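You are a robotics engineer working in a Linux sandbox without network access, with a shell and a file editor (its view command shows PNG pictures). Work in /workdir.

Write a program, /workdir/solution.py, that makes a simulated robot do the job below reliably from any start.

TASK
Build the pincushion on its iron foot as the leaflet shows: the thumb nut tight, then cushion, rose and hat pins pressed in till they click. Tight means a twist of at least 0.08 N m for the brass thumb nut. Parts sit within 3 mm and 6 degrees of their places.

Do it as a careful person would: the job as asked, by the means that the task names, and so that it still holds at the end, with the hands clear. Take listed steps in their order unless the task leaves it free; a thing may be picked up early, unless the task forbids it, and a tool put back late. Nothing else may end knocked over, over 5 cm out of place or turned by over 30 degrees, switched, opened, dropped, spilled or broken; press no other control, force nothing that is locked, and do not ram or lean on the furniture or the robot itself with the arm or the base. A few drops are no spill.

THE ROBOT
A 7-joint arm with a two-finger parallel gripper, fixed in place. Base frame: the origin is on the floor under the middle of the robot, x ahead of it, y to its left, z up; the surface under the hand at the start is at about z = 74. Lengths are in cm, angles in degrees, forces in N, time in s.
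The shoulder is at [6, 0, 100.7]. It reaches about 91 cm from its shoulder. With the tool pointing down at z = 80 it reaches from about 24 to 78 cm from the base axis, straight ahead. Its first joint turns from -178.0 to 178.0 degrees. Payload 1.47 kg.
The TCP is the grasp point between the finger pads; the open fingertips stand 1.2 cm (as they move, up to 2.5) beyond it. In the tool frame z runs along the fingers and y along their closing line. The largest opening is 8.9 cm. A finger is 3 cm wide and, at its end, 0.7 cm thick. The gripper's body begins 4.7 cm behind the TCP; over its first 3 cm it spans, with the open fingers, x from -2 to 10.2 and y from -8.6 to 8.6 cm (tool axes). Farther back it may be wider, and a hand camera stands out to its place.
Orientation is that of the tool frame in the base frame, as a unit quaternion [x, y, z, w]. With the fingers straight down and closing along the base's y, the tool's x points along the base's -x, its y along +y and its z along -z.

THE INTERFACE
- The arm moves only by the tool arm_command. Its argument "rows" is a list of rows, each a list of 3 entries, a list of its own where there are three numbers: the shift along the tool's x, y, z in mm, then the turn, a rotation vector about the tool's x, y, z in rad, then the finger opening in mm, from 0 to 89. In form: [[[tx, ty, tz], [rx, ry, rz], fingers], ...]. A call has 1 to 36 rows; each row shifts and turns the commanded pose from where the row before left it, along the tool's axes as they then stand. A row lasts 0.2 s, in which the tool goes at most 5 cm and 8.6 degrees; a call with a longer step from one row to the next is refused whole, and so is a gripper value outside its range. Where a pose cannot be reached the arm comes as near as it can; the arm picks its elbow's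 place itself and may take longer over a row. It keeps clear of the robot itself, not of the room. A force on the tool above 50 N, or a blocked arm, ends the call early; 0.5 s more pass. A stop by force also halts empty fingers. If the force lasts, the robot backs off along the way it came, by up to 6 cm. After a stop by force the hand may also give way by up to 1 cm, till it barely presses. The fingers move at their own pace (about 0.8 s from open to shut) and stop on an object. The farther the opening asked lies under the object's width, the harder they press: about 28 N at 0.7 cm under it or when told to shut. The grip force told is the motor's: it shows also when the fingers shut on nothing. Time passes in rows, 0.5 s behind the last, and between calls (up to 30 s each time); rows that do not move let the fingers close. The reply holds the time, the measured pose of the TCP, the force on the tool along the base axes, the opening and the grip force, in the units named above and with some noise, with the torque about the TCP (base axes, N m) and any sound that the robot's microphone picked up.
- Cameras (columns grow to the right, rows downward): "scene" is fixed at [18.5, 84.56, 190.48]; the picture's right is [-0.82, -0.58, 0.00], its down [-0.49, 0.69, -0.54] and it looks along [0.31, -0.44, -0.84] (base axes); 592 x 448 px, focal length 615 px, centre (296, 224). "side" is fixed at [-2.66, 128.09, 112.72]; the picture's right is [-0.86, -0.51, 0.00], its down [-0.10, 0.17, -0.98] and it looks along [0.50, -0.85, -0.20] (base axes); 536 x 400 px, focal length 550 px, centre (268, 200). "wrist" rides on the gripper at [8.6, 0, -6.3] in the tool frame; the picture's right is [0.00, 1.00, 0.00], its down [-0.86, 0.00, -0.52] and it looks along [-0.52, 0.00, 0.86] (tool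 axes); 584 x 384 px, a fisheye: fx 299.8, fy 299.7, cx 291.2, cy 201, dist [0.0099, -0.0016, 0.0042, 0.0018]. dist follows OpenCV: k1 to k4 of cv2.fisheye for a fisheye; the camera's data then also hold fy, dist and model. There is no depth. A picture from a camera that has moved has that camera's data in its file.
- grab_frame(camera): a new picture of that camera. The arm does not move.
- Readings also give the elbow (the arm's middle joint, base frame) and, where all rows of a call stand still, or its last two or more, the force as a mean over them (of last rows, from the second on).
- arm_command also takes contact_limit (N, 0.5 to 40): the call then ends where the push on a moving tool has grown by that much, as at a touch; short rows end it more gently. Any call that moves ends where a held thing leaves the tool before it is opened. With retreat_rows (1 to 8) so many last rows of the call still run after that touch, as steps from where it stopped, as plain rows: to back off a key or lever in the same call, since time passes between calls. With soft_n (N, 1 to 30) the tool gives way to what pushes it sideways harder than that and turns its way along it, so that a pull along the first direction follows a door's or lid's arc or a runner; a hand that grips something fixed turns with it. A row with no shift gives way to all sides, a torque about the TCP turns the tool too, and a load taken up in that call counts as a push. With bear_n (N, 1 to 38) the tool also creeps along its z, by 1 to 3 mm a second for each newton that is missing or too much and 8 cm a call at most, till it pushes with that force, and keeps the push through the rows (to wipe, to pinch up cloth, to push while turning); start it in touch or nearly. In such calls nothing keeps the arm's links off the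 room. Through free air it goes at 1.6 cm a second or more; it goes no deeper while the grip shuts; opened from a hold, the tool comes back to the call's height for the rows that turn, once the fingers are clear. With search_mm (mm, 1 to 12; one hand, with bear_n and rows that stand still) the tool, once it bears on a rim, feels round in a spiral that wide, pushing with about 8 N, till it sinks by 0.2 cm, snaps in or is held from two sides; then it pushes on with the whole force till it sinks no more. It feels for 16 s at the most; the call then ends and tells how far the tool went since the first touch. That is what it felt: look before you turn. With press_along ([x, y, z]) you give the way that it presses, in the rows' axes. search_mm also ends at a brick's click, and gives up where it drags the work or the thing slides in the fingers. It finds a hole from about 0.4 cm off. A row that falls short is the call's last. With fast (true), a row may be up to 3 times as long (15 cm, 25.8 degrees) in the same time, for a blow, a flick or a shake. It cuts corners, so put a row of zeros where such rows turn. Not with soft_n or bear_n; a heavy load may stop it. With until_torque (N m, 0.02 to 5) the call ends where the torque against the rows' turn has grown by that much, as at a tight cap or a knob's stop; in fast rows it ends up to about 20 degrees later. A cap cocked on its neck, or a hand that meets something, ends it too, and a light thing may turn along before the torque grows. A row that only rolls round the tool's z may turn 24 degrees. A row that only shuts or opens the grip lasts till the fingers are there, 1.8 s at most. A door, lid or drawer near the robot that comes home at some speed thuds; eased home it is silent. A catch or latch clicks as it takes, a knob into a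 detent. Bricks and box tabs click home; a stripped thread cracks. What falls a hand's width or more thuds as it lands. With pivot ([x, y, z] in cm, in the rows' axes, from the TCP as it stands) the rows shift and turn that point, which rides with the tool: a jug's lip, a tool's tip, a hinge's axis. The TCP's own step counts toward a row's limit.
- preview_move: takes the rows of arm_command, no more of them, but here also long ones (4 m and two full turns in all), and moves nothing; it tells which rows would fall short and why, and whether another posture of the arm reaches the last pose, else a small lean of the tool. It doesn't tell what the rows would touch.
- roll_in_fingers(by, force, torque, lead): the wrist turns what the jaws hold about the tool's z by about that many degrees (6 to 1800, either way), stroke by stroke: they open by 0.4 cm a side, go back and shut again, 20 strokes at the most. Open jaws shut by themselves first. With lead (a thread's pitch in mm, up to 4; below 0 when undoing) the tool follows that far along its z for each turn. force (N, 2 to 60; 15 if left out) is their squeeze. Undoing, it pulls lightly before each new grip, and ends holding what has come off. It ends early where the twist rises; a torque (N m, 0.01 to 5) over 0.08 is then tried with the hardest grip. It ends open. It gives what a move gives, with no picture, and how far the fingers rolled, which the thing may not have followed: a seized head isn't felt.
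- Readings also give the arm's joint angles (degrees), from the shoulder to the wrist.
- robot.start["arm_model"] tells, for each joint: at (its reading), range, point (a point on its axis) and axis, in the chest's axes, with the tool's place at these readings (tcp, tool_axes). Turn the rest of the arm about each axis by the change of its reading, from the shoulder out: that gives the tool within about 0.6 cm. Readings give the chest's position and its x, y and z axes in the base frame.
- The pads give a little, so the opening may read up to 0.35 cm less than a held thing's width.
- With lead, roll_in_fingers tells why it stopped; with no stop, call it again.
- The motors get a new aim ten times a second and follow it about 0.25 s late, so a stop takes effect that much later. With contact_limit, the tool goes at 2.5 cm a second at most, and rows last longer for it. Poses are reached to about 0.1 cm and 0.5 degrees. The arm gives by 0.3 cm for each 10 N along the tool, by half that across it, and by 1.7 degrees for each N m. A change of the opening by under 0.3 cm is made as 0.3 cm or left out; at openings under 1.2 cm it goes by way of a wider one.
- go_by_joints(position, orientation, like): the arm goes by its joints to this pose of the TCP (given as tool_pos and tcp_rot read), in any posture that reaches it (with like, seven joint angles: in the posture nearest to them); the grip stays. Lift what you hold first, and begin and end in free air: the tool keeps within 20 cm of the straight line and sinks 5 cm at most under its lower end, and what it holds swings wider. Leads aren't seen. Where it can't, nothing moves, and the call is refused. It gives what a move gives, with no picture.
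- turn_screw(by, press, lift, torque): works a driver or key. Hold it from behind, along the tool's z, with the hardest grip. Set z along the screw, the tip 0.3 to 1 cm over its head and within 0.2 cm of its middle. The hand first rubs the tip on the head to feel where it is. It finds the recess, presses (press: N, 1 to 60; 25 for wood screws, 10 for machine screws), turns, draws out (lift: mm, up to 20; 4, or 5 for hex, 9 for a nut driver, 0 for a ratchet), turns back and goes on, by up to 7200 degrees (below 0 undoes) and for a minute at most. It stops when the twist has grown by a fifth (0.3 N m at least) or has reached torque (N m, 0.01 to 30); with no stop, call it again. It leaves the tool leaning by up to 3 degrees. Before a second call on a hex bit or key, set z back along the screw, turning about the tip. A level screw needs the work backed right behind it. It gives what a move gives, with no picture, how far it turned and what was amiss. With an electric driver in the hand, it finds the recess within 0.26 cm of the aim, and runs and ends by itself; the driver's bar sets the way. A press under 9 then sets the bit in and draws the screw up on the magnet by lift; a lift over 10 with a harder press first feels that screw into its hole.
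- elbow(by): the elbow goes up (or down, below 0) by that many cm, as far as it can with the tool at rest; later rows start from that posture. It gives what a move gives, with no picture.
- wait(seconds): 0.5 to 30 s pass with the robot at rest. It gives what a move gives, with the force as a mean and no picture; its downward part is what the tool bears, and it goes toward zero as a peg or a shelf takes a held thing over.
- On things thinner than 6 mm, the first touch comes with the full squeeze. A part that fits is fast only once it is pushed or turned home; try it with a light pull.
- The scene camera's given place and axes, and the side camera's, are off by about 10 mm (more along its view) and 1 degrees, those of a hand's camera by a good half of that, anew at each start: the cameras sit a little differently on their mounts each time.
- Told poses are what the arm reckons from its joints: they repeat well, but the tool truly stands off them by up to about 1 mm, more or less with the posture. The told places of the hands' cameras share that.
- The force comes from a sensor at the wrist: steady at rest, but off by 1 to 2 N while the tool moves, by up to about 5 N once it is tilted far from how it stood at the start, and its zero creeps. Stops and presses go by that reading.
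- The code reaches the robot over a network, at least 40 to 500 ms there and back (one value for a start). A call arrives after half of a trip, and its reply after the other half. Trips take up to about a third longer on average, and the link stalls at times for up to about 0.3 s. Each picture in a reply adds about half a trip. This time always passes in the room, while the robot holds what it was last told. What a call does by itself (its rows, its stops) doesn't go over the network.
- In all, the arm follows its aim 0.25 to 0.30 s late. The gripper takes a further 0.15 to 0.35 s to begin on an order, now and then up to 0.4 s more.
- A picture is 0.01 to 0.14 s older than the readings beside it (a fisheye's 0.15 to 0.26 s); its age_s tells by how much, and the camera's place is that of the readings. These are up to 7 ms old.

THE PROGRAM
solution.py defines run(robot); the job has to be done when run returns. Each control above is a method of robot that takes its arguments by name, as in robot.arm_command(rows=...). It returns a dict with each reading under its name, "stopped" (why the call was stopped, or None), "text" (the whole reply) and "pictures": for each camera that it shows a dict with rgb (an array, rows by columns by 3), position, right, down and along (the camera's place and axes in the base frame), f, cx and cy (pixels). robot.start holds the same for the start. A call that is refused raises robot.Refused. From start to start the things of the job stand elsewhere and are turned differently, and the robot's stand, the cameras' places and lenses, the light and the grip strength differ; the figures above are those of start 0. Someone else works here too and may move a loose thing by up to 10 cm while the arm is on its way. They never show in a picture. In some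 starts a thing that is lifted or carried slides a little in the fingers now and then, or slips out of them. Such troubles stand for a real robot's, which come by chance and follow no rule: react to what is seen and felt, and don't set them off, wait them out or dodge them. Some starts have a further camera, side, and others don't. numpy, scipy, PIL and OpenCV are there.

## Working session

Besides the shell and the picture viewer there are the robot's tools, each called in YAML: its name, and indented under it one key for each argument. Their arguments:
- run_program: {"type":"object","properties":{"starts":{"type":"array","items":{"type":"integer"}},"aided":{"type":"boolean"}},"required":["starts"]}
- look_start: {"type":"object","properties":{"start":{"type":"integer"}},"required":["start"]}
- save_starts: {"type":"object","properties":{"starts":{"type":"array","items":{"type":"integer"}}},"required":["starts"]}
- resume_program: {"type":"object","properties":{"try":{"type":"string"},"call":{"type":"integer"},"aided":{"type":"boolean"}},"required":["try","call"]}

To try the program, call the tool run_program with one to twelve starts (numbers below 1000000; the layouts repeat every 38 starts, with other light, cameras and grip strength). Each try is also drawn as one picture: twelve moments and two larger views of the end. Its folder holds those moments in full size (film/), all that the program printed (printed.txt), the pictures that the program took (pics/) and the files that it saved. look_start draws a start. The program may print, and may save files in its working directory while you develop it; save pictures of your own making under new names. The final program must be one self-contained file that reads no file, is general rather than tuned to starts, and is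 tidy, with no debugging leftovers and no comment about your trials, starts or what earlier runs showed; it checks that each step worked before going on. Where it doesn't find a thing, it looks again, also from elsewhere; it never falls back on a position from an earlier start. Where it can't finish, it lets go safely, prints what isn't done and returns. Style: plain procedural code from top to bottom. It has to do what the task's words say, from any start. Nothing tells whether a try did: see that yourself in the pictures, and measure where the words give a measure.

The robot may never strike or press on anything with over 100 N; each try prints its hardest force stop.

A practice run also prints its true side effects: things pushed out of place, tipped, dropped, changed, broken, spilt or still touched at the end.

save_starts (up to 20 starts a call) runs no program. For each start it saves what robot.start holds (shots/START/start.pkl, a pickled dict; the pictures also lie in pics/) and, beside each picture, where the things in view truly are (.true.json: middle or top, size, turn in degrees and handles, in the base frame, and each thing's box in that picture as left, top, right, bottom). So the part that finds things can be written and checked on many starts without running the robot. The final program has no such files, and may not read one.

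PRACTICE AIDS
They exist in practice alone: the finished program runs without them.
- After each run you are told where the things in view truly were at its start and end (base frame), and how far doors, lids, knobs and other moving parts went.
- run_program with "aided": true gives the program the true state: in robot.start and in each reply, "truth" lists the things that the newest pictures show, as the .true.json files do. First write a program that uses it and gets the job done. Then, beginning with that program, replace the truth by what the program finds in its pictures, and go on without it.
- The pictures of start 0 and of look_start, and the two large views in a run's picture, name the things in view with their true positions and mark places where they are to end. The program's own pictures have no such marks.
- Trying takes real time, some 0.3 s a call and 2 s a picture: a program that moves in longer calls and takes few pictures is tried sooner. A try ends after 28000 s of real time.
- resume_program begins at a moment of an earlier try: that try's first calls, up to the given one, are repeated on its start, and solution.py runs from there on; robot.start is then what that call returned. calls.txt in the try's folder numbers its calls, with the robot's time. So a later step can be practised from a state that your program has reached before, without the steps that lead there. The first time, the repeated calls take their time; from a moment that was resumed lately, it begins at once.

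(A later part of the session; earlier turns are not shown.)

```bash
cd /workdir && cat src/b_cam.py src/c_room.py
```

```text
# ---------------------------------------------------------------- pictures

def view_of(picture):
    """A picture with the camera's told pose and the colours on a logarithmic scale."""
    log = np.log(cv2.GaussianBlur(np.float32(picture['rgb']), (0, 0), 0.7) + 8)
    axes = Rotation.from_matrix(np.transpose([picture['right'], picture['down'], picture['along']])).as_matrix()
    return dict(picture, log=log, told=(np.array(picture['position'], float), axes))


def lens_of(view, shift=None):
    """Place and axes of the camera, corrected for how it truly sits on the hand."""
    place, axes = view['told']
    if 'dist' not in view:
        return place, axes
    shift = S['lens shift'] if shift is None else shift
    return place + axes @ shift[:3], axes @ Rotation.from_rotvec(shift[3:6]).as_matrix()


def project(view, X, shift=None):
    place, axes = lens_of(view, shift)
    Y = (X - place) @ axes
    if 'dist' not in view:
        return Y[..., :2] / np.maximum(Y[..., 2:], 1e-3) * view['f'] + [view['cx'], view['cy']]
    r = np.hypot(Y[..., 0], Y[..., 1]) + 1e-9
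    theta = np.arctan2(r, Y[..., 2])
    t, k = theta * theta, view['dist']
    scale = theta * (1 + t * (k[0] + t * (k[1] + t * (k[2] + t * k[3])))) / r
    return Y[..., :2] * scale[..., None] * [view['f'], view['fy']] + [view['cx'], view['cy']]


def sample(image, pixels):
    """The image's values at arrays of pixel positions; zero outside of it."""
    flat = np.float32(pixels).reshape(-1, 2)
    n = len(flat)
    flat = np.vstack([flat, np.zeros((-n % 1024, 2), np.float32)]).reshape(-1, 1024, 2)
    values = cv2.remap(image, flat, None, cv2.INTER_LINEAR).reshape((-1,) + image.shape[2:])
    return values[:n].reshape(pixels.shape[:-1] + image.shape[2:])


def open_pixels(view):
    """One where the picture shows the scene, zero on the fingers and beyond the lens's circle."""
    mask = np.zeros(view['rgb'].shape[:2], np.uint8)
    if 'dist' not in view:
        return np.float32(mask + 1)
    mask[4:-4, 4:-4] = 1
    rows, columns = np.indices(mask.shape)
    mask[np.hypot(columns - view['cx'], rows - view['cy']) > 315] = 0
    tip = fingertip(view['width'])
    for side in (-1, 1):
        for shape in (((0, 0), (0.75, 0), (0, 3.9), (1.5, 3.9)), ((0, 3.9), (1.9, 3.9), (1.0, 6), (4.2, 6))):
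            corners = [(x, side * (view['width'] / 2 + y), tip - back) for y, back in shape for x in (-1.55, 1.55)]
            outline = cv2.convexHull(np.int32(project(view, view['p'] + np.array(corners) @ view['R'].T)))
            cv2.fillConvexPoly(mask, outline, 0)
            cv2.polylines(mask, [outline], True, 0, 6)
    return np.float32(mask)


def look(robot):
    view = dict(view_of(robot.grab_frame(camera='wrist')['pictures']['wrist']), width=S['width'], holding=S['held'])
    view['R'] = view['told'][1] @ S['lens axes'].T
    view['p'] = view['told'][0] - view['R'] @ S['lens place']
    return view


# ---------------------------------------------------------------- the board and the leaflet

def find_board(views):
    """Middle of the lilac board, from where the views show lilac beside the green table; None if they don't."""
    x, y = np.arange(20, 100, 0.5), np.arange(-70, 80, 0.5)
    plane = np.stack(grid(x, y, [TABLE + BOARD[2]]), -1).reshape(len(x), len(y), 3)
    votes, weight = np.zeros((2, len(x), len(y)))
    for view in views:
        pixels = project(view, plane)
        tone = sample(cv2.GaussianBlur(view['log'], (0, 0), 1.5), pixels) @ MIX
        seen = (sample(open_pixels(view), pixels) > 0.99) & (tone[..., 0] > 3.9)
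        if seen.any():
            table = np.median(tone[seen & (tone[..., 2] >= np.percentile(tone[seen, 2], 70))], 0)
            _, blueness, greenness = np.moveaxis(tone - table, -1, 0)
            votes += seen & (blueness > -0.1) & (greenness < -0.1)
            weight += seen
    votes = np.float32(np.where(weight > 0, votes / np.maximum(weight, 1) - 0.4, 0))
    cover = cv2.blur(votes, (int(4 * BOARD[1]) - 1, int(4 * BOARD[0]) - 1))
    if cover.max() < 0.12:
        return None
    return plane[cover > cover.max() - 0.004].mean(0)


def fit_outline(views, outline, start, spread, reaches):
    """Fit parameters so that the outline's points lie where the pictures grow brighter along its normals."""
    x, masks = start.copy(), [open_pixels(view) for view in views]
    for reach in reaches:
        A, b = [], []
        steps = np.arange(-reach - 1, reach + 1.1, 0.5)
        for view, mask in zip(views, masks):
            pixels, beside, outside = outline(view, x)
            along = unit(beside - pixels)
            normal = along[:, ::-1] * [1, -1]
            normal *= np.sign(((outside - pixels) * normal).sum(1))[:, None]
            line = pixels[:, None] + steps[:, None] * normal[:, None]
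            profile = sum(sample(view['log'], line + o * along[:, None])[..., 1] for o in (-1.5, 0, 1.5)) / 3
            rise = profile[:, 2:] - profile[:, :-2]
            i, j = np.arange(len(rise)), rise[:, 1:-1].argmax(1) + 1
            bend = np.minimum(rise[i, j - 1] - 2 * rise[i, j] + rise[i, j + 1], -1e-6)
            offset = steps[j + 1] + np.clip(0.25 * (rise[i, j - 1] - rise[i, j + 1]) / bend, -0.5, 0.5)
            good = (sample(mask, line).min(1) > 0.99) & (rise[i, j] > 0.025) & (profile.min(1) > 3.7)
            J = [((outline(view, x + 1e-4 * e)[0] - pixels) * normal).sum(1) / 1e-4 for e in np.eye(len(x))]
            A.append(np.transpose(J)[good])
            b.append(offset[good])
        A, b, step = np.vstack(A), np.concatenate(b), np.zeros(len(x))
        for cut in (reach, 0.6 * reach, 0.4 * reach):
            weight = np.clip(1 - ((b - A @ step) / max(cut, 1)) ** 2, 0, 1) ** 2
            step = np.linalg.solve(A.T @ (A * weight[:, None]) + np.diag(spread ** -2.0),
                                   A.T @ (weight * b) + (start - x) / spread ** 2)
        x = x + step
    return x, weight.sum() / max(len(b), 100)


def board_outline(view, x):
    """The inner edge of the board's pale border; x is the lens shift, the board's place and turn, the border."""
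    a, b = np.arange(-11, 11.1, 0.5), np.arange(-26.5, 26.6, 0.5)
    half = np.array(BOARD[:2]) - x[10]
    points = np.array([(s * half[0], y, 0) for s in (-1, 1) for y in b] + [(y, s * half[1], 0) for s in (-1, 1) for y in a])
    normals = np.repeat([-EX, EX, -EY, EY], [len(b), len(b), len(a), len(a)], 0)
    points = np.stack([points, points + 0.01 * np.cross(EZ, normals), points + 0.01 * normals])
    return project(view, points @ turn(EZ, x[9]).T + x[6:9], x)


def leaflet_outline(view, x):
    """The lower edge and the sides of the leaflet; x is the middle of that edge and its turn."""
    up = turn(EY, LEAFLET[2]) @ EZ
    a, b = np.arange(-20, 20.1, 1.0), np.arange(1, 12.1, 0.5)
    points = np.array([y * EY for y in a] + [s * LEAFLET[0] * EY + h * up for s in (-1, 1) for h in b])
    counts = [len(a), len(b), len(b)]
    points = np.stack([points, points + 0.01 * np.repeat([EY, up, up], counts, 0),
                       points + 0.01 * np.repeat([up, EY, -EY], counts, 0)])
    return project(view, points @ turn(EZ, x[2]).T + [x[0], x[1], TABLE + 0.55])


def set_board(middle, yaw):
    """Note the board's pose; till the leaflet is measured, all the room behind the board counts as taken by it."""
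    S['board'], S['board axes'], S['rod'], S['eyelets'] = middle, turn(EZ, yaw), middle + ROD * EZ, turn(EZ, yaw) @ EY
    S['leaflet'], S['leaflet axes'], S['leaflet reach'] = middle + [BOARD[0], 0, -BOARD[2]], np.eye(3), 60.0


def measure_board(views):
    """Find how the wrist camera sits on the hand together with the board's exact pose; True if they fit."""
    start = np.r_[np.zeros(6), S['board'], 0, 0.6]
    spread = np.r_[0.5, 0.5, 0.5, 0.01, 0.01, 0.01, 3, 3, 0.02, 3, 0.1]
    x, share = fit_outline(views, board_outline, start, spread, (16, 13, 10, 8, 6, 4, 3, 2, 2, 2))
    if share > 0.6:
        S['lens shift'] = x[:6]
        set_board(x[6:9], x[9])
    return share > 0.6


def measure_leaflet(views):
    """Find the leaflet behind the board."""
    places = np.stack(grid(np.arange(13, 24, 0.5), np.arange(-15, 15, 0.5), [0]), -1) + S['board'] * [1, 1, 0]
    contrast = np.zeros(len(places))
    for view in views:
        mask = open_pixels(view)
        edge, _, inside = np.swapaxes([leaflet_outline(view, x) for x in places], 0, 1)
        sides = np.stack([edge + 4 * unit(inside - edge), edge - 4 * unit(inside - edge)])
        light = sample(view['log'], sides)[..., 0]
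        contrast += (np.clip(light[0] - light[1], -0.3, 0.3) * (sample(mask, sides).min(0) > 0.99)).sum(1)
    x, share = fit_outline(views, leaflet_outline, places[contrast.argmax()], np.array([2.0, 2, 3]), (8, 6, 4, 3, 3))
    if share > 0.5:
        S['leaflet'], S['leaflet axes'] = np.array([x[0] - 0.3, x[1], TABLE]), turn(EZ, x[2])
        S['leaflet reach'] = LEAFLET[0]


# ---------------------------------------------------------------- keeping clear of things

def fingertip(width):
    """How far the fingertips stand beyond the TCP at this opening."""
    return float(np.sqrt(5.5 ** 2 - (width / 2 - 0.9) ** 2) - 3.0)


def hand_balls(width):
    """The hand as balls (x, y, z, radius) in the tool frame."""
    finger = [(x, y, 0, 0) for x in (-1.5, 0, 1.5) for y in (0, 0.7)]
    finger += [(x, 0.37, back, 0.37) for x in (-1.15, -0.58, 0, 0.58, 1.15) for back in (0.37, 1.0, 1.7)]
    finger += [(x, 0.6, back, 0.6) for x in (-0.95, 0, 0.95) for back in (2.4, 3.3)]
    finger += [(x, y, back, r) for x in (-0.5, 0.5) for y, back, r in ((1.3, 4.4, 1.2), (2.5, 5.8, 1.7), (2.6, 7.6, 1.8))]
    balls = [(x, side * (width / 2 + y), fingertip(width) - back, r) for x, y, back, r in finger for side in (-1, 1)]
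    balls += [(x, y, -5.45, 0.8) for x in (-1.2, -0.6, 0, 0.6, 1.2) for y in (-3, -2, -1, 0, 1, 2, 3)]
    balls += [(0, y, -7.2, 2.5) for y in (-3, 0, 3)]
    balls += [(0, y, z, 4.3) for y in (-1.5, 1.5) for z in (-10.5, -14)]
    balls += [(-4, y, z, 2.6) for y in (-1.5, 1.5) for z in (-8.8, -11)]
    balls += [(8.9, 0, -6.8, 2.7), (7.4, 0, -9.5, 1.6), (6, 0, -11.3, 1.6), (4.6, 0, -13, 1.6)]
    balls += [(0, 0, z, 6.0) for z in (-19, -23, -27)]
    return np.array(balls)


def to_box(X, middle, half):
    d = np.abs(X - np.float32(middle)) - np.float32(half)
    return np.linalg.norm(np.maximum(d, 0), axis=-1) + np.minimum(d.max(-1), 0)


def to_cylinder(X, middle, axis, radius, half):
    d = X - np.float32(middle)
    h = d @ np.float32(axis)
    side, end = np.sqrt(np.maximum((d * d).sum(-1) - h * h, 0)) - radius, np.abs(h) - half
    return np.hypot(np.maximum(side, 0), np.maximum(end, 0)) + np.minimum(np.maximum(side, end), 0)


def to_ground(X):
    """Distance of points from the table and the board."""
    local = (X - np.float32(S['board'])) @ np.float32(S['board axes'])
    return np.minimum(local[..., 2] + BOARD[2], to_box(local, (0, 0, -BOARD[2]), BOARD))


def to_leaflet(X):
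    local = (X - np.float32(S['leaflet'])) @ np.float32(S['leaflet axes'])
    lean = np.radians(LEAFLET[2])
    d = np.stack([local[..., 2] * np.sin(lean) - local[..., 0] * np.cos(lean),
                  np.abs(local[..., 1]) - S['leaflet reach'], local[..., 2] - LEAFLET[1]], -1)
    return np.linalg.norm(np.maximum(d, 0), axis=-1) + np.minimum(d.max(-1), 0)


def to_things(X, but=()):
    """Distance of points from the leaflet, the foot and all parts but the named ones."""
    local = (X - np.float32(S['board'])) @ np.float32(S['board axes'])
    d = np.minimum(to_leaflet(X), to_box(local, (0, 0, 0), (5.2, 5.2, 1.4)))
    d = np.minimum(d, to_cylinder(local, (0, 0, 0), EZ, 3.4, 3.0))
    for x, y in HOLDERS:
        d = np.minimum(d, to_cylinder(local, (x, y, 0), EZ, 0.75, 1.45))
    if 'rod' not in but:
        d = np.minimum(d, to_cylinder(X, S['rod'] - ROD / 2 * EZ, EZ, 0.4, ROD / 2))
    for name, (middle, axis) in S['poses'].items():
        if name not in but:
            d = np.minimum(d, to_cylinder(X, middle, axis, *size_of(name)))
    return d


def clearance(p, R, balls, but=()):
    """For each tool pose, the least gap between the balls and the ground, and between them and the things."""
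    X = np.float32(p.reshape(-1, 1, 3) + balls[:, :3] @ np.swapaxes(R.reshape(-1, 3, 3), 1, 2))
    return (to_ground(X) - balls[:, 3]).min(1), (to_things(X, but) - balls[:, 3]).min(1)


def route(p, R):
    """The lowest way of the hand to a pose that is well clear of everything, as poses; None if there is none."""
    goal = inverse(p, R)[0]
    balls = np.vstack([hand_balls(S['width']), hand_balls(S['opening']), S['load']])
    ends = np.array(clearance(np.array([S['p'], p]), np.array([S['R'], R]), balls))
    n = int(2 + max(np.abs(goal[0] - S['q']).max() / 6, np.linalg.norm(p - S['p']) / 3))
    t = np.linspace(0, 1, n)[:, None]
    axes = forward(S['q'] + t * (goal - S['q']))[1]
    axes[0], axes[-1] = S['R'], R
    turns = np.concatenate([[S['R']] * 9, axes, [R] * 9])
    outward = unit((np.array([S['p'], p]) + np.array([S['R'], R]) @ [3, 0, -8] - S['rod']) * [1, 1, 0])
    for back, aside, height in zip(*grid([0, 5, 13], [0, 5], [0, 10, 13, 16, 20, 25, 31])):
        a, b = np.maximum([S['p'], p] + aside * outward - back * EX, [-np.inf, -np.inf, TABLE + height])
        places = np.vstack([np.linspace(S['p'], a, 9), a + t * (b - a), np.linspace(b, p, 9)])
        away = np.linalg.norm(places[:, None] - [S['p'], p], axis=2)
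        gaps = clearance(places, turns, balls)
        clear = (gaps[0] > np.minimum(4.8, (ends[0] - 0.3 + 0.5 * away).min(1))).all()
        clear &= (gaps[1] > np.minimum(1.6, (np.minimum(ends[1], 0.5) - 0.1 + 0.15 * away).min(1))).all()
        if clear and inverse(places, turns, 0)[1][np.r_[away[:9, 0] > 4, [True] * (n + 9)]].all():
            return [(a, S['R'])] + list(zip(a + t * (b - a), axes))[1:] + [(p, R)]
    return None


def waiting_pose():
    """A tool pose high over the table, between the robot and the board."""
    return S['board'] * [0.75, 0.75, 0] + (TABLE + 32) * EZ, turn(EZ, 90.0) @ DOWN


def settle_arm(robot, p, R):
    """Go by joints to a pose in free air, so that the arm takes its elbow-up posture."""
    quaternion, like = Rotation.from_matrix(R).as_quat(), inverse(p, R)[0][0]
    with suppress(robot.Refused):
        note(robot.go_by_joints(position=p.tolist(), orientation=quaternion.tolist(), like=like.tolist()))


def regroup(robot):
    """Lift the hand gently over the work and take it to the waiting pose."""
    p, R = waiting_pose()
    over = S['p'] + max(TABLE + 27 - S['p'][2], 0) * EZ
    if all(move(robot, goal, step=0.5, contact_limit=5) for goal in (over, p)) and S['p'][2] > TABLE + 26:
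        settle_arm(robot, p, R)


def travel(robot, p, R):
    """Take the hand to a pose, keeping the elbow up; True on arrival."""
    goal, reached = inverse(p, R)
    for attempt in range(3 * reached[0]):
        twisted = np.abs(inverse(S['p'], S['R'])[0][0] - S['q'])[[0, 2, 4]].max() > 85
        if twisted or attempt == 2:
            regroup(robot)
        poses = route(p, R)
        if poses and not send(robot, rows_through(poses, 3.2) + rest_rows(3)):
            return False
        if np.linalg.norm(S['p'] - p) < 0.6 and angle(S['R'].T, R.T).max() < 3:
            elbows = forward(np.vstack([goal, S['q']]))[2][:, 3, 2]
            if elbows[0] - elbows[1] > 1.2:
                with suppress(robot.Refused):
                    note(robot.elbow(by=float(elbows[0] - elbows[1])))
            return True
    return False


def viewpoints(target, distances, elevations, count):
    """Reachable tool poses that look at the target from well spread directions."""
    bearing, elevation, distance = grid(np.arange(0, 360, 15) + S['dice'].uniform(0, 15), elevations, distances)
    R = turn(EZ, bearing) @ turn(EY, elevation - 59.0) @ DOWN
    look = R @ S['lens axes'][:, 2]
    p = target - distance[:, None] * look - R @ S['lens place']
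    ground, things = clearance(p, R, hand_balls(WIDE))
    good = (ground > 4.8) & (things > 2.0)
    good &= to_things(target - look[:, None] * np.linspace(4.5, 13, 18)[:, None], ['rod']).min(1) > 0.6
    if not good.any():
        return []
    p, R, look, distance = p[good], R[good], look[good], distance[good]
    q, good = inverse(p, R)
    chosen, last = [], S['q']
    while len(chosen) < count and good.any():
        spread = np.min([np.minimum(angle(look, look[k]), 55) for k in chosen], 0) if chosen else 0
        worth = spread - 0.04 * np.abs(q - last).sum(1) - 1.5 * distance - 35 * strain(q)
        chosen.append(np.argmax(np.where(good, worth, -np.inf)))
        good &= angle(look, look[chosen[-1]]) > 12
        last = q[chosen[-1]]
    chosen.sort(key=lambda k: q[k, 6] * -np.sign(S['q'][6]))
    return [(p[k], R[k]) for k in chosen]
```

```bash
cd /workdir && cat src/d_fit.py src/d_locate.py
```

```text
# ---------------------------------------------------------------- seeing the parts

MIX = np.float32([[0.3, 0.5, 0.2], [-1, -0.15, 1], [-0.73, 0.98, -0.28]]).T   # from log colours to tones
SHADOW = (-0.38, -0.13, -0.005, 0.1, 0.05, 0.005)                                # what a shadow adds to a tone
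CRISP = {'rose': 0.3}               # how far the edges of a ragged part can be trusted
FOCAL = 450.0                       # focal length of the straightened cut-outs that parts are matched in
SHEET = 128                         # points in a part's drawing, for its edges and for its faces each


def likeness(tone, material, change=0):
    """Log likelihood of the tones for a material."""
    mean, spread = np.float32(np.add(TONES[material], change)).reshape(2, 3)
    return -4 * np.log1p((((tone - mean) / spread) ** 2).sum(-1) / 5) - np.log(spread).sum()


def backdrop(view):
    """What the picture would show without the parts, as names of materials, and where that is the board's top."""
    rows, columns = np.indices(view['rgb'].shape[:2])[:, ::2, ::2] + 0.5
    flat = np.stack([(columns - view['cx']) / view['f'], (rows - view['cy']) / view['fy']], -1)
    theta = np.linspace(0, 1.5, 60)
    bent = theta * np.polyval(np.r_[view['dist'][::-1], 1], theta ** 2)
    theta = np.interp(np.linalg.norm(flat, axis=-1), bent, theta)[..., None]
    place, axes = lens_of(view)
    rays = np.concatenate([unit(flat) * np.sin(theta), np.cos(theta)], -1) @ axes.T

    def hits(origin, frame, middle, half):
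        ends = (np.array([-1, 1])[:, None, None, None] * half + middle - (place - origin) @ frame) / (rays @ frame + 1e-12)
        return np.maximum(ends.min(0).max(-1), 0) < ends.max(0).min(-1)

    board = S['board'], S['board axes']
    names = np.where(hits(*board, (0, 0, -BOARD[2]), (30, 46, 0.01)), 'table', 'any').astype('U6')
    names[hits(*board, (0, 0, -BOARD[2] / 2), (BOARD[0] + 0.05, BOARD[1] + 0.05, BOARD[2] / 2))] = 'border'
    names[hits(*board, (0, 0, 0), (BOARD[0] - 0.7, BOARD[1] - 0.7, 0.01))] = 'lilac'
    leaning = S['leaflet axes'] @ turn(EY, LEAFLET[2])
    names[hits(S['leaflet'], leaning, (1, 0, 15.3), (1, LEAFLET[0] + 0.2, 15.3))] = 'paper'
    for half in ((5.1, 5.1, 1.2), (2.5, 2.5, 3), (0.5, 0.5, ROD + 0.2)):
        names[hits(*board, (0, 0, half[2] / 2), np.multiply(half, (1, 1, 0.5)))] = 'any'
    for x, y in HOLDERS:
        names[hits(*board, (x, y, 0.75), (0.65, 0.65, 0.75))] = 'any'
    return names.repeat(2, 0).repeat(2, 1), hits(*board, (0, 0, 0), (BOARD[0], BOARD[1], 0.01)).repeat(2, 0).repeat(2, 1)


def study(view):
    """Add to the view its tones under even light and how well the bare work place explains them."""
    if 'maps' in view:
        return view['maps']
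    names, on_board = backdrop(view)
    free = open_pixels(view)
    names[free == 0] = 'black'
    tone = view['log'] @ MIX
    plain = (names == 'lilac') | (names == 'table')
    light = tone - np.where((names == 'lilac')[..., None], TONES['lilac'][:3], TONES['table'][:3])
    usual = np.median(light[plain], 0) if plain.any() else np.median(light, (0, 1))
    weight = plain * np.exp(-(((light - usual) / [0.6, 0.25, 0.06]) ** 2).sum(-1))
    sums = cv2.resize(np.float32(np.dstack([(light - usual) * weight[..., None], weight])), None, fx=0.25, fy=0.25,
                      interpolation=cv2.INTER_AREA)
    sums = cv2.resize(cv2.GaussianBlur(sums, (0, 0), 7), free.shape[::-1])
    tone = np.float32(tone - usual - sums[..., :3] / (sums[..., 3:] + 0.03))
    bare = np.full(free.shape, -99, np.float32)
    for material in np.unique(names[::4, ::4]):
        near = cv2.dilate(np.uint8(names == material), np.ones((3, 3))) > 0
        bare[near] = np.max([bare[near], likeness(tone[near], material),
                             likeness(tone[near], material, SHADOW) - 1], 0)
    if view['holding']:
        free = np.pad(np.ones_like(free[4:-4, 4:-4]), 4)
    view['maps'] = np.dstack([tone, np.maximum(bare, likeness(tone, 'any') - 3), free, on_board & ~np.isin(names, ['any', 'paper'])]).astype(np.float32)
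    return view['maps']


def evidence(maps, material):
    """How much better the material explains each pixel than the bare work place does."""
    like = np.max([likeness(maps[..., :3], one) for one in material.split()], 0)
    return np.tanh((like - maps[..., 3]) / 3) * maps[..., 4]


def drawings(kind, distance):
    """For each height of view, points on the part's visible edges and faces, with the viewer towards its +x."""
    if (kind, distance) in S['drawings']:
        return S['drawings'][kind, distance]
    corners, materials = profile_of(kind), [point[2] for point in PROFILES[kind]]
    runs = np.roll(corners, -1, 0) - corners
    lengths, normals = np.linalg.norm(runs, axis=1), unit(runs)[:, ::-1] * [1, -1]
    marked = (angle(normals, np.roll(normals, 1, 0)) > 40) | (np.array(materials) != np.roll(materials, 1))
    solid = cv2.erode(cv2.fillPoly(np.zeros((800, 400), np.uint8), [np.int32(corners * 100 + [0, 400])], 1), np.ones((5, 5)))
    counts = np.ceil(lengths / 0.15).astype(int)
    run = np.repeat(np.arange(len(runs)), counts)
    spots = corners[run] + runs[run] * np.concatenate([(np.arange(n) + 0.5) / n for n in counts])[:, None]
    ring = np.radians(np.arange(3, 360, 6.0))

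    def spun(flat, bearing):
        return np.stack([flat[:, 0] * np.cos(bearing), flat[:, 0] * np.sin(bearing), flat[:, 1]], -1)

    def pick(points, weights, eye):
        keep = np.flatnonzero(weights > 0)
        path = points[keep, None] + unit(eye - points[keep])[:, None] * (0.06 * 1.16 ** np.arange(32))[:, None]
        cells = np.int32(np.clip([100 * path[..., 2] + 400, 100 * np.hypot(path[..., 0], path[..., 1])], 0, [[[799]], [[399]]]))
        keep = keep[~solid[cells[0], cells[1]].any(1)]
        total = np.cumsum(weights[keep])
        return keep[np.searchsorted(total, (np.arange(SHEET) + 0.5) / SHEET * total[-1])], total[-1]

    sheets = []
    for height in np.radians(np.arange(-90, 91, 5)):
        eye = distance * np.array([np.cos(height) + 1e-3, 0, np.sin(height)])
        i, bearing = grid(np.arange(len(corners)), ring)
        rims = spun(corners[i], bearing)
        before, after = [(spun(normals[j], bearing) * (eye - rims)).sum(1) > 0 for j in (i - 1, i)]
        rim_lengths = corners[i, 0] * np.radians(6) * ((before != after) | (marked[i] & before))
        cosine = (spots[:, 0] - normals[run, 1] * (eye[2] - spots[:, 1]) / (normals[run, 0] + 1e-9)) / eye[0]
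        j, side = grid(np.arange(len(run)), [-1, 1])
        grazed = side * np.arccos(np.clip(cosine[j], -1, 1))
        edges = np.vstack([rims, spun(spots[j], grazed)])
        ways = np.vstack([unit(np.cross(EZ, rims)), spun(unit(runs)[run[j]], grazed)])
        weights = np.r_[rim_lengths, ((lengths / counts)[run] * (np.abs(cosine) < 1) * (normals[run, 0] > 0))[j]]
        e, length = pick(edges, weights * np.linalg.norm(np.cross(ways, unit(eye - edges)), axis=1), eye)
        j, bearing = grid(np.arange(len(run)), ring)
        faces = spun(spots[j], bearing)
        facing = (spun(normals[run[j]], bearing) * unit(eye - faces)).sum(1)
        f, area = pick(faces, facing * spots[j, 0] * np.radians(6) * (lengths / counts)[run[j]], eye)
        shades = np.searchsorted(sorted(set(materials)), materials)[run[j[f]]]
        sheets.append((np.float32(np.vstack([edges[e], edges[e] + 0.01 * ways[e], faces[f]])), shades, length, area))
    S['drawings'][kind, distance] = [np.array(column) for column in zip(*sheets)]
    return S['drawings'][kind, distance]


def cut_out(view, kind, middle, reach):
    """The view round a spot, straightened, as maps of edges and of materials at three grades of blur."""
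    place = lens_of(view)[0]
    ahead, distance = unit(middle - place), np.linalg.norm(middle - place)
    axes = np.stack([across(ahead), np.cross(ahead, across(ahead)), ahead], 1)
    n = int(reach * FOCAL / distance)
    spots = np.moveaxis(np.indices((2 * n + 1, 2 * n + 1))[::-1], 0, -1)
    pixels = project(view, place + np.dstack([spots - n, np.full(spots.shape[:2], FOCAL)]) @ axes.T)
    maps = np.dstack([sample(study(view)[..., i:i + 3].copy(), pixels) for i in (0, 3)])
    maps[..., 4] = maps[..., 4] > 0.99
    if maps[n // 2:-n // 2, n // 2:-n // 2, 4].mean() < 0.4:
        return None
    tone = cv2.GaussianBlur(maps[..., :3] * np.float32([1, 0.6, 1.6]), (0, 0), 0.9)
    gy, gx = np.gradient(tone, axis=(0, 1))
    doubled = ((gx + 1j * gy) ** 2).sum(-1)
    slope, bearing = np.float32(np.sqrt(np.abs(doubled))), np.angle(doubled)
    step = np.dstack([np.cos(bearing / 2), np.sin(bearing / 2)])
    ridge = (slope >= sample(slope, spots + step)) & (slope > sample(slope, spots - step))
    edges = ridge * slope ** 2 / (slope ** 2 + 0.018 ** 2) * cv2.erode(maps[..., 4], np.ones((5, 5)))
    edges = np.float32(edges[..., None] * np.dstack([np.cos(bearing), np.sin(bearing)]))
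    shades = [evidence(maps, material) for material in sorted({point[2] for point in PROFILES[kind]})]
    grades = []
    for blur in np.maximum(np.array([0.25, 0.11, 0.04]) * FOCAL / distance, [2.5, 1.8, 1.2]):
        grades.append((np.dstack([cv2.GaussianBlur(edges, (0, 0), blur) * np.float32(2.2 * blur), maps[..., 4:]]),
                       np.vstack([np.dstack([cv2.GaussianBlur(s, (0, 0), 0.6 * blur), maps[..., 5]]) for s in shades])))
    sheets = drawings(kind, min((12, 19, 32), key=lambda d: abs(d - distance)))
    return {'place': place, 'axes': axes, 'n': n, 'grades': grades, 'sheets': sheets}


def agreement(cut, grade, poses):
    """For poses (middle and axis): the part's edges and colours found in the cut-out, and how much of it is in sight."""
    middle, axis = poses[:, :3], unit(poses[:, 3:])
    eye = cut['place'] - middle
    side = unit(np.cross(axis, eye))
    frame = np.stack([np.cross(side, axis), side, axis], 1)
    points, shades, length, area = cut['sheets']
    k = np.int32(np.round((180 - angle(eye, axis)) / 5))
    frame = np.concatenate([frame @ cut['axes'], frame[..., 2:]], 2)
    Y = points[k] @ np.float32(frame) + np.float32(np.c_[-eye @ cut['axes'], middle[:, 2] - S['board'][2]])[:, None]
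    pixels = np.clip(Y[..., :2] / Y[..., 2:3] * np.float32(FOCAL) + cut['n'], 0, 2 * cut['n'])
    low = Y[..., 3] < -0.05
    dx, dy = np.moveaxis(pixels[:, SHEET:2 * SHEET] - pixels[:, :SHEET], -1, 0)
    c, s, free, board = np.moveaxis(sample(cut['grades'][grade][0], pixels[:, :SHEET]), -1, 0)
    free = free * (1 - board * low[:, :SHEET])
    edges = (free * (np.clip((c * (dy * dy - dx * dx) - 2 * s * dx * dy) / (dx * dx + dy * dy + 1e-9), -0.2, 1) - 0.15)).mean(1)
    pixels[:, 2 * SHEET:, 1] += shades[k] * (2 * cut['n'] + 1)
    shade, board = np.moveaxis(sample(cut['grades'][grade][1], pixels[:, 2 * SHEET:]), -1, 0)
    colours = (shade * (1 - board * low[:, 2 * SHEET:])).mean(1)
    return np.array([edges * length[k] / length.mean(), colours * area[k] / area.mean(), free.mean(1)])


def climb(score, starts, spread, rounds, tries):
    """The starts evolved towards a higher score, the best first; spread shapes the first trial steps."""
    x, shape = np.array(starts), np.tile(np.eye(6), (len(starts), 1, 1))
    ranks = np.log(tries // 5 + 0.5) - np.log(np.arange(1, tries // 5 + 1))
    ranks /= ranks.sum()
    for _ in range(rounds):
        noise = S['dice'].standard_normal((len(x), tries // 2, 6))
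        steps = np.concatenate([noise, -noise], 1) @ np.swapaxes(np.linalg.cholesky(shape), 1, 2)
        order = np.argsort(-score((x[:, None] + steps @ spread).reshape(-1, 6)).reshape(len(x), -1), 1)
        best = np.take_along_axis(steps, order[:, :len(ranks), None], 1)
        x = x + ranks @ best @ spread
        x[:, 3:] = unit(x[:, 3:])
        shape = 0.45 * shape + 0.55 * np.swapaxes(best, 1, 2) @ (ranks[:, None] * best) + 1e-6 * np.eye(6)
    return x[np.argsort(-score(x))]


def sphere(count):
    height = 1 - (np.arange(count) + 0.5) * 2 / count
    bearing = np.arange(count) * np.pi * (3 - np.sqrt(5))
    return np.stack([np.sqrt(1 - height ** 2) * np.cos(bearing), np.sqrt(1 - height ** 2) * np.sin(bearing), height], 1)


def gap_under(name, poses):
    """How far the part would hover over the table or the board in these poses; below zero it would cut into them."""
    corners, axis = profile_of(name), unit(poses[:, 3:])
    side = unit(np.cross(axis, EZ + 1e-4 * EX))
    bearing = np.radians(np.arange(0, 360, 22.5))[:, None, None]
    spokes = np.cos(bearing) * side + np.sin(bearing) * np.cross(axis, side)
    points = poses[:, :3] + corners[:, 0, None, None, None] * spokes + corners[:, 1, None, None, None] * axis
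    return to_ground(points).min((0, 1))


def fit(name, views, pose, spread, anyhow=False, prior=None, tint=1.0):
    """The part's pose near a guess, as middle and axis, and how well the views bear it out.

    spread shapes the search steps. With anyhow, every direction of the axis is tried. prior rates poses beforehand.
    tint is how much the part's colours count beside its edges.
    """
    kind = kind_of(name)
    wide = np.linalg.norm(spread[:3], axis=1).max()
    cuts = [cut_out(view, kind, pose[:3], np.linalg.norm(size_of(kind)) + 0.4 + 2.5 * wide) for view in views]
    cuts = [cut for cut in cuts if cut]
    if len(cuts) < max(1, min(2, len(views))):
        return pose, -1.0

    def scorer(grade, colour):
        def score(poses):
            found = sum(agreement(cut, grade, poses) for cut in cuts) / len(cuts)
            return CRISP.get(kind, 1) * found[0] + tint * colour * found[1] + (prior(poses) if prior else 0)
        return score

    starts = np.tile(pose, (3, 1))
    if anyhow:
        axes = np.vstack([[EZ, EZ, -EZ], sphere(36)])
        starts = climb(scorer(0, 1.2), np.c_[np.tile(pose[:3], (len(axes), 1)), axes], spread, 3, 16)[:14]
    starts = climb(scorer(0, 1.0), starts, spread * (0.5 if anyhow else 1), 4, 30)[:8]
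    starts = climb(scorer(1, 0.7), starts, spread * 0.12 / wide, 5, 30)[:3]
    starts = climb(scorer(2, 0.5), starts, spread * 0.05 / wide, 9, 40)
    edges, colours, sight = sum(agreement(cut, 2, starts[:1]) for cut in cuts)[:, 0]
    return starts[0], (CRISP.get(kind, 1) * edges + 0.4 * tint * colours) / max(sight, 0.7 * len(cuts))


def steps_of(name, shift, lean):
    """Search steps of this size in place, and of this many cm at the part's rim in its direction."""
    return np.diag([shift] * 3 + [lean / np.linalg.norm(size_of(name))] * 3)



# ---------------------------------------------------------------- finding the parts

# The support by the pictures from which on a place is worth a closer look, and from which on the part counts as seen there.
SUPPORT = {'lace bobbin': (0.15, 0.42), 'pearl collar': (0.15, 0.4), 'green bobbin': (0.12, 0.32), 'tart tin': (0.18, 0.33),
           'thumb nut': (0.12, 0.4), 'cushion': (0.2, 0.48), 'rose': (-0.12, 0.12), 'hat pin': (0.07, 0.19)}


def ground_at(X):
    """The points brought down onto the table or the board."""
    on_board = (np.abs(((X - S['board']) @ S['board axes'])[..., :2]) < BOARD[:2]).all(-1)
    return X * [1, 1, 0] + (S['board'][2] - BOARD[2] * ~on_board)[..., None] * EZ


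def likely_places(name, views, count):
    """Free places where the views best show the part's colours."""
    radius, half = size_of(name)
    x, y = np.arange(-26, 26, 0.5), np.arange(-46, 46, 0.5)
    places = ground_at(np.stack(grid(x, y, [0]), -1) + S['board']) + min(radius, half) * EZ
    materials = {one for point in PROFILES[kind_of(name)] for one in point[2].split()} - {'any', 'hole'}
    total, weight = 0, 0.5
    for view in views:
        maps = study(view)
        shades = np.max([evidence(maps, material) for material in materials], 0)
        pixels = project(view, places)
        size = radius * view['f'] / np.linalg.norm(places - lens_of(view)[0], axis=1)
        blurs = np.array([1.5, 3, 6, 12, 24])
        blurred = np.stack([sample(cv2.GaussianBlur(shades, (0, 0), blur), pixels) for blur in blurs], 1)
        k = np.abs(np.log(0.45 * size[:, None] / blurs)).argmin(1)
        seen = sample(maps[..., 4].copy(), pixels)
        total, weight = total + seen * blurred[np.arange(len(k)), k], weight + seen
    worth = np.where(has_room(name, places) & (weight > 1.4), total / weight, -9)
    found = []
    while len(found) < count and worth.max() > -0.3:
        found.append(places[worth.argmax()])
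        worth[np.linalg.norm(places - found[-1], axis=1) < radius + 0.8] = -9
    return found


def best_views(views, middle, count):
    """The views that show a spot nearest and free of the fingers."""
    sight = [sample(study(view)[..., 4].copy(), project(view, middle + 1.5 * sphere(12))).mean() ** 2
             / np.linalg.norm(lens_of(view)[0] - middle) for view in views]
    return [views[k] for k in np.argsort(sight)[::-1][:count] if sight[k] > 0]


def resting(name):
    """Rates poses of a loose part: it doesn't cut into the ground, and seldom hovers over it."""
    def prior(poses):
        gap = gap_under(name, poses)
        return -0.5 * np.clip(-gap - 0.1, 0, 2) - 0.1 * np.clip(gap - 0.3, 0, 3)
    return prior


def stubs():
    """Where the middle of a pin would be in each of the board's holders."""
    return S['board'] + np.c_[HOLDERS, [0.3 + size_of('hat pin')[1]] * len(HOLDERS)] @ S['board axes'].T


def has_room(name, places):
    return to_things(places, [name]) > 0.75 * size_of(name).min()


def measure(name, views, middle):
    """The pose of a loose part near this place, and its support."""
    if kind_of(name) == 'hat pin' and np.linalg.norm(stubs() - middle, axis=1).min() < 1:
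        return fit(name, views, np.r_[middle, EZ], np.diag([0.15, 0.15, 0.15, 0, 0, 0]))
    pose, support = fit(name, views, np.r_[middle, EZ], steps_of(name, 0.5, 0.45), True, resting(name))
    if name not in REVERSIBLE:
        flipped = fit(name, views, pose * [1, 1, 1, -1, -1, -1], steps_of(name, 0.3, 0.3), False, resting(name))
        pose, support = max((pose, support), flipped, key=lambda found: found[1])
    upright, share = fit(name, views, np.r_[pose[:3], EZ], np.diag([0.25, 0.25, 0.25, 0, 0, 0]))
    levels = S['board'][2] + size_of(name)[1] - np.array([0, BOARD[2]])
    levels = levels[np.abs(levels - upright[2]) < 0.2]
    if len(levels) and (share > 0.93 * support or (name == 'rose' and angle(pose[3:], EZ) < 20)):
        pose, support = np.r_[upright[:2], levels[0], EZ], share
    return pose, support if has_room(name, pose[:3]) else -1.0


def is_there(name, support):
    return support > SUPPORT[kind_of(name)][1]


def search(name, views):
    """Note the likeliest pose of a loose part anywhere in the views, apart from places already found empty."""
    def is_new(place):
        return has_room(name, place) and all(np.linalg.norm(place - empty) > 1.5 for empty in S['empty'])

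    S['poses'].pop(name, None)
    for places in [stubs()] * (kind_of(name) == 'hat pin') + [likely_places(name, views, 5)]:
        fits = [measure(name, best_views(views, place, 4), place) for place in places if is_new(place)]
        fits = [found for found in fits if is_new(found[0][:3]) and found[1] > SUPPORT[kind_of(name)][0]]
        if fits:
            S['poses'][name] = np.split(max(fits, key=lambda found: found[1])[0], 2)
            return


def take_stock(views):
    """Find all loose parts anew, the most striking ones first."""
    order = ('cushion', 'lace bobbin', 'tart tin', 'green bobbin', 'thumb nut', 'pearl collar', 'rose', 'hat pin 1', 'hat pin 2')
    loose = [name for name in order if name not in S['done']]
    for name in loose:
        S['poses'].pop(name, None)
    for name in loose:
        search(name, views)


def find_eyelets(views, middle, axis):
    """The direction from the cushion's middle to one of the pins' holes; None if the views don't show them."""
    top = middle + size_of('cushion')[1] * axis
    spokes = turn(axis, np.arange(360.0)) @ across(axis)
    rings = top + EYELET * spokes[:, None] + np.array([0.1, 0.5])[:, None, None, None] * spokes[::30]
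    contrast = np.zeros(360)
    for view in views:
        if angle(lens_of(view)[0] - top, axis) < 68:
            light, free = np.moveaxis(sample(study(view)[..., [0, 4]].copy(), project(view, rings)), -1, 0)
            contrast += (free.min((0, 2)) > 0.99) * (light[1] - light[0]).mean(1)
    contrast += np.roll(contrast, 180)
    near = (contrast.argmax() + np.arange(-8, 9)) % 360
    if contrast.max() < 0.3:
        return None
    return unit(np.maximum(contrast[near] - 0.5 * contrast.max(), 0) @ spokes[near])
```

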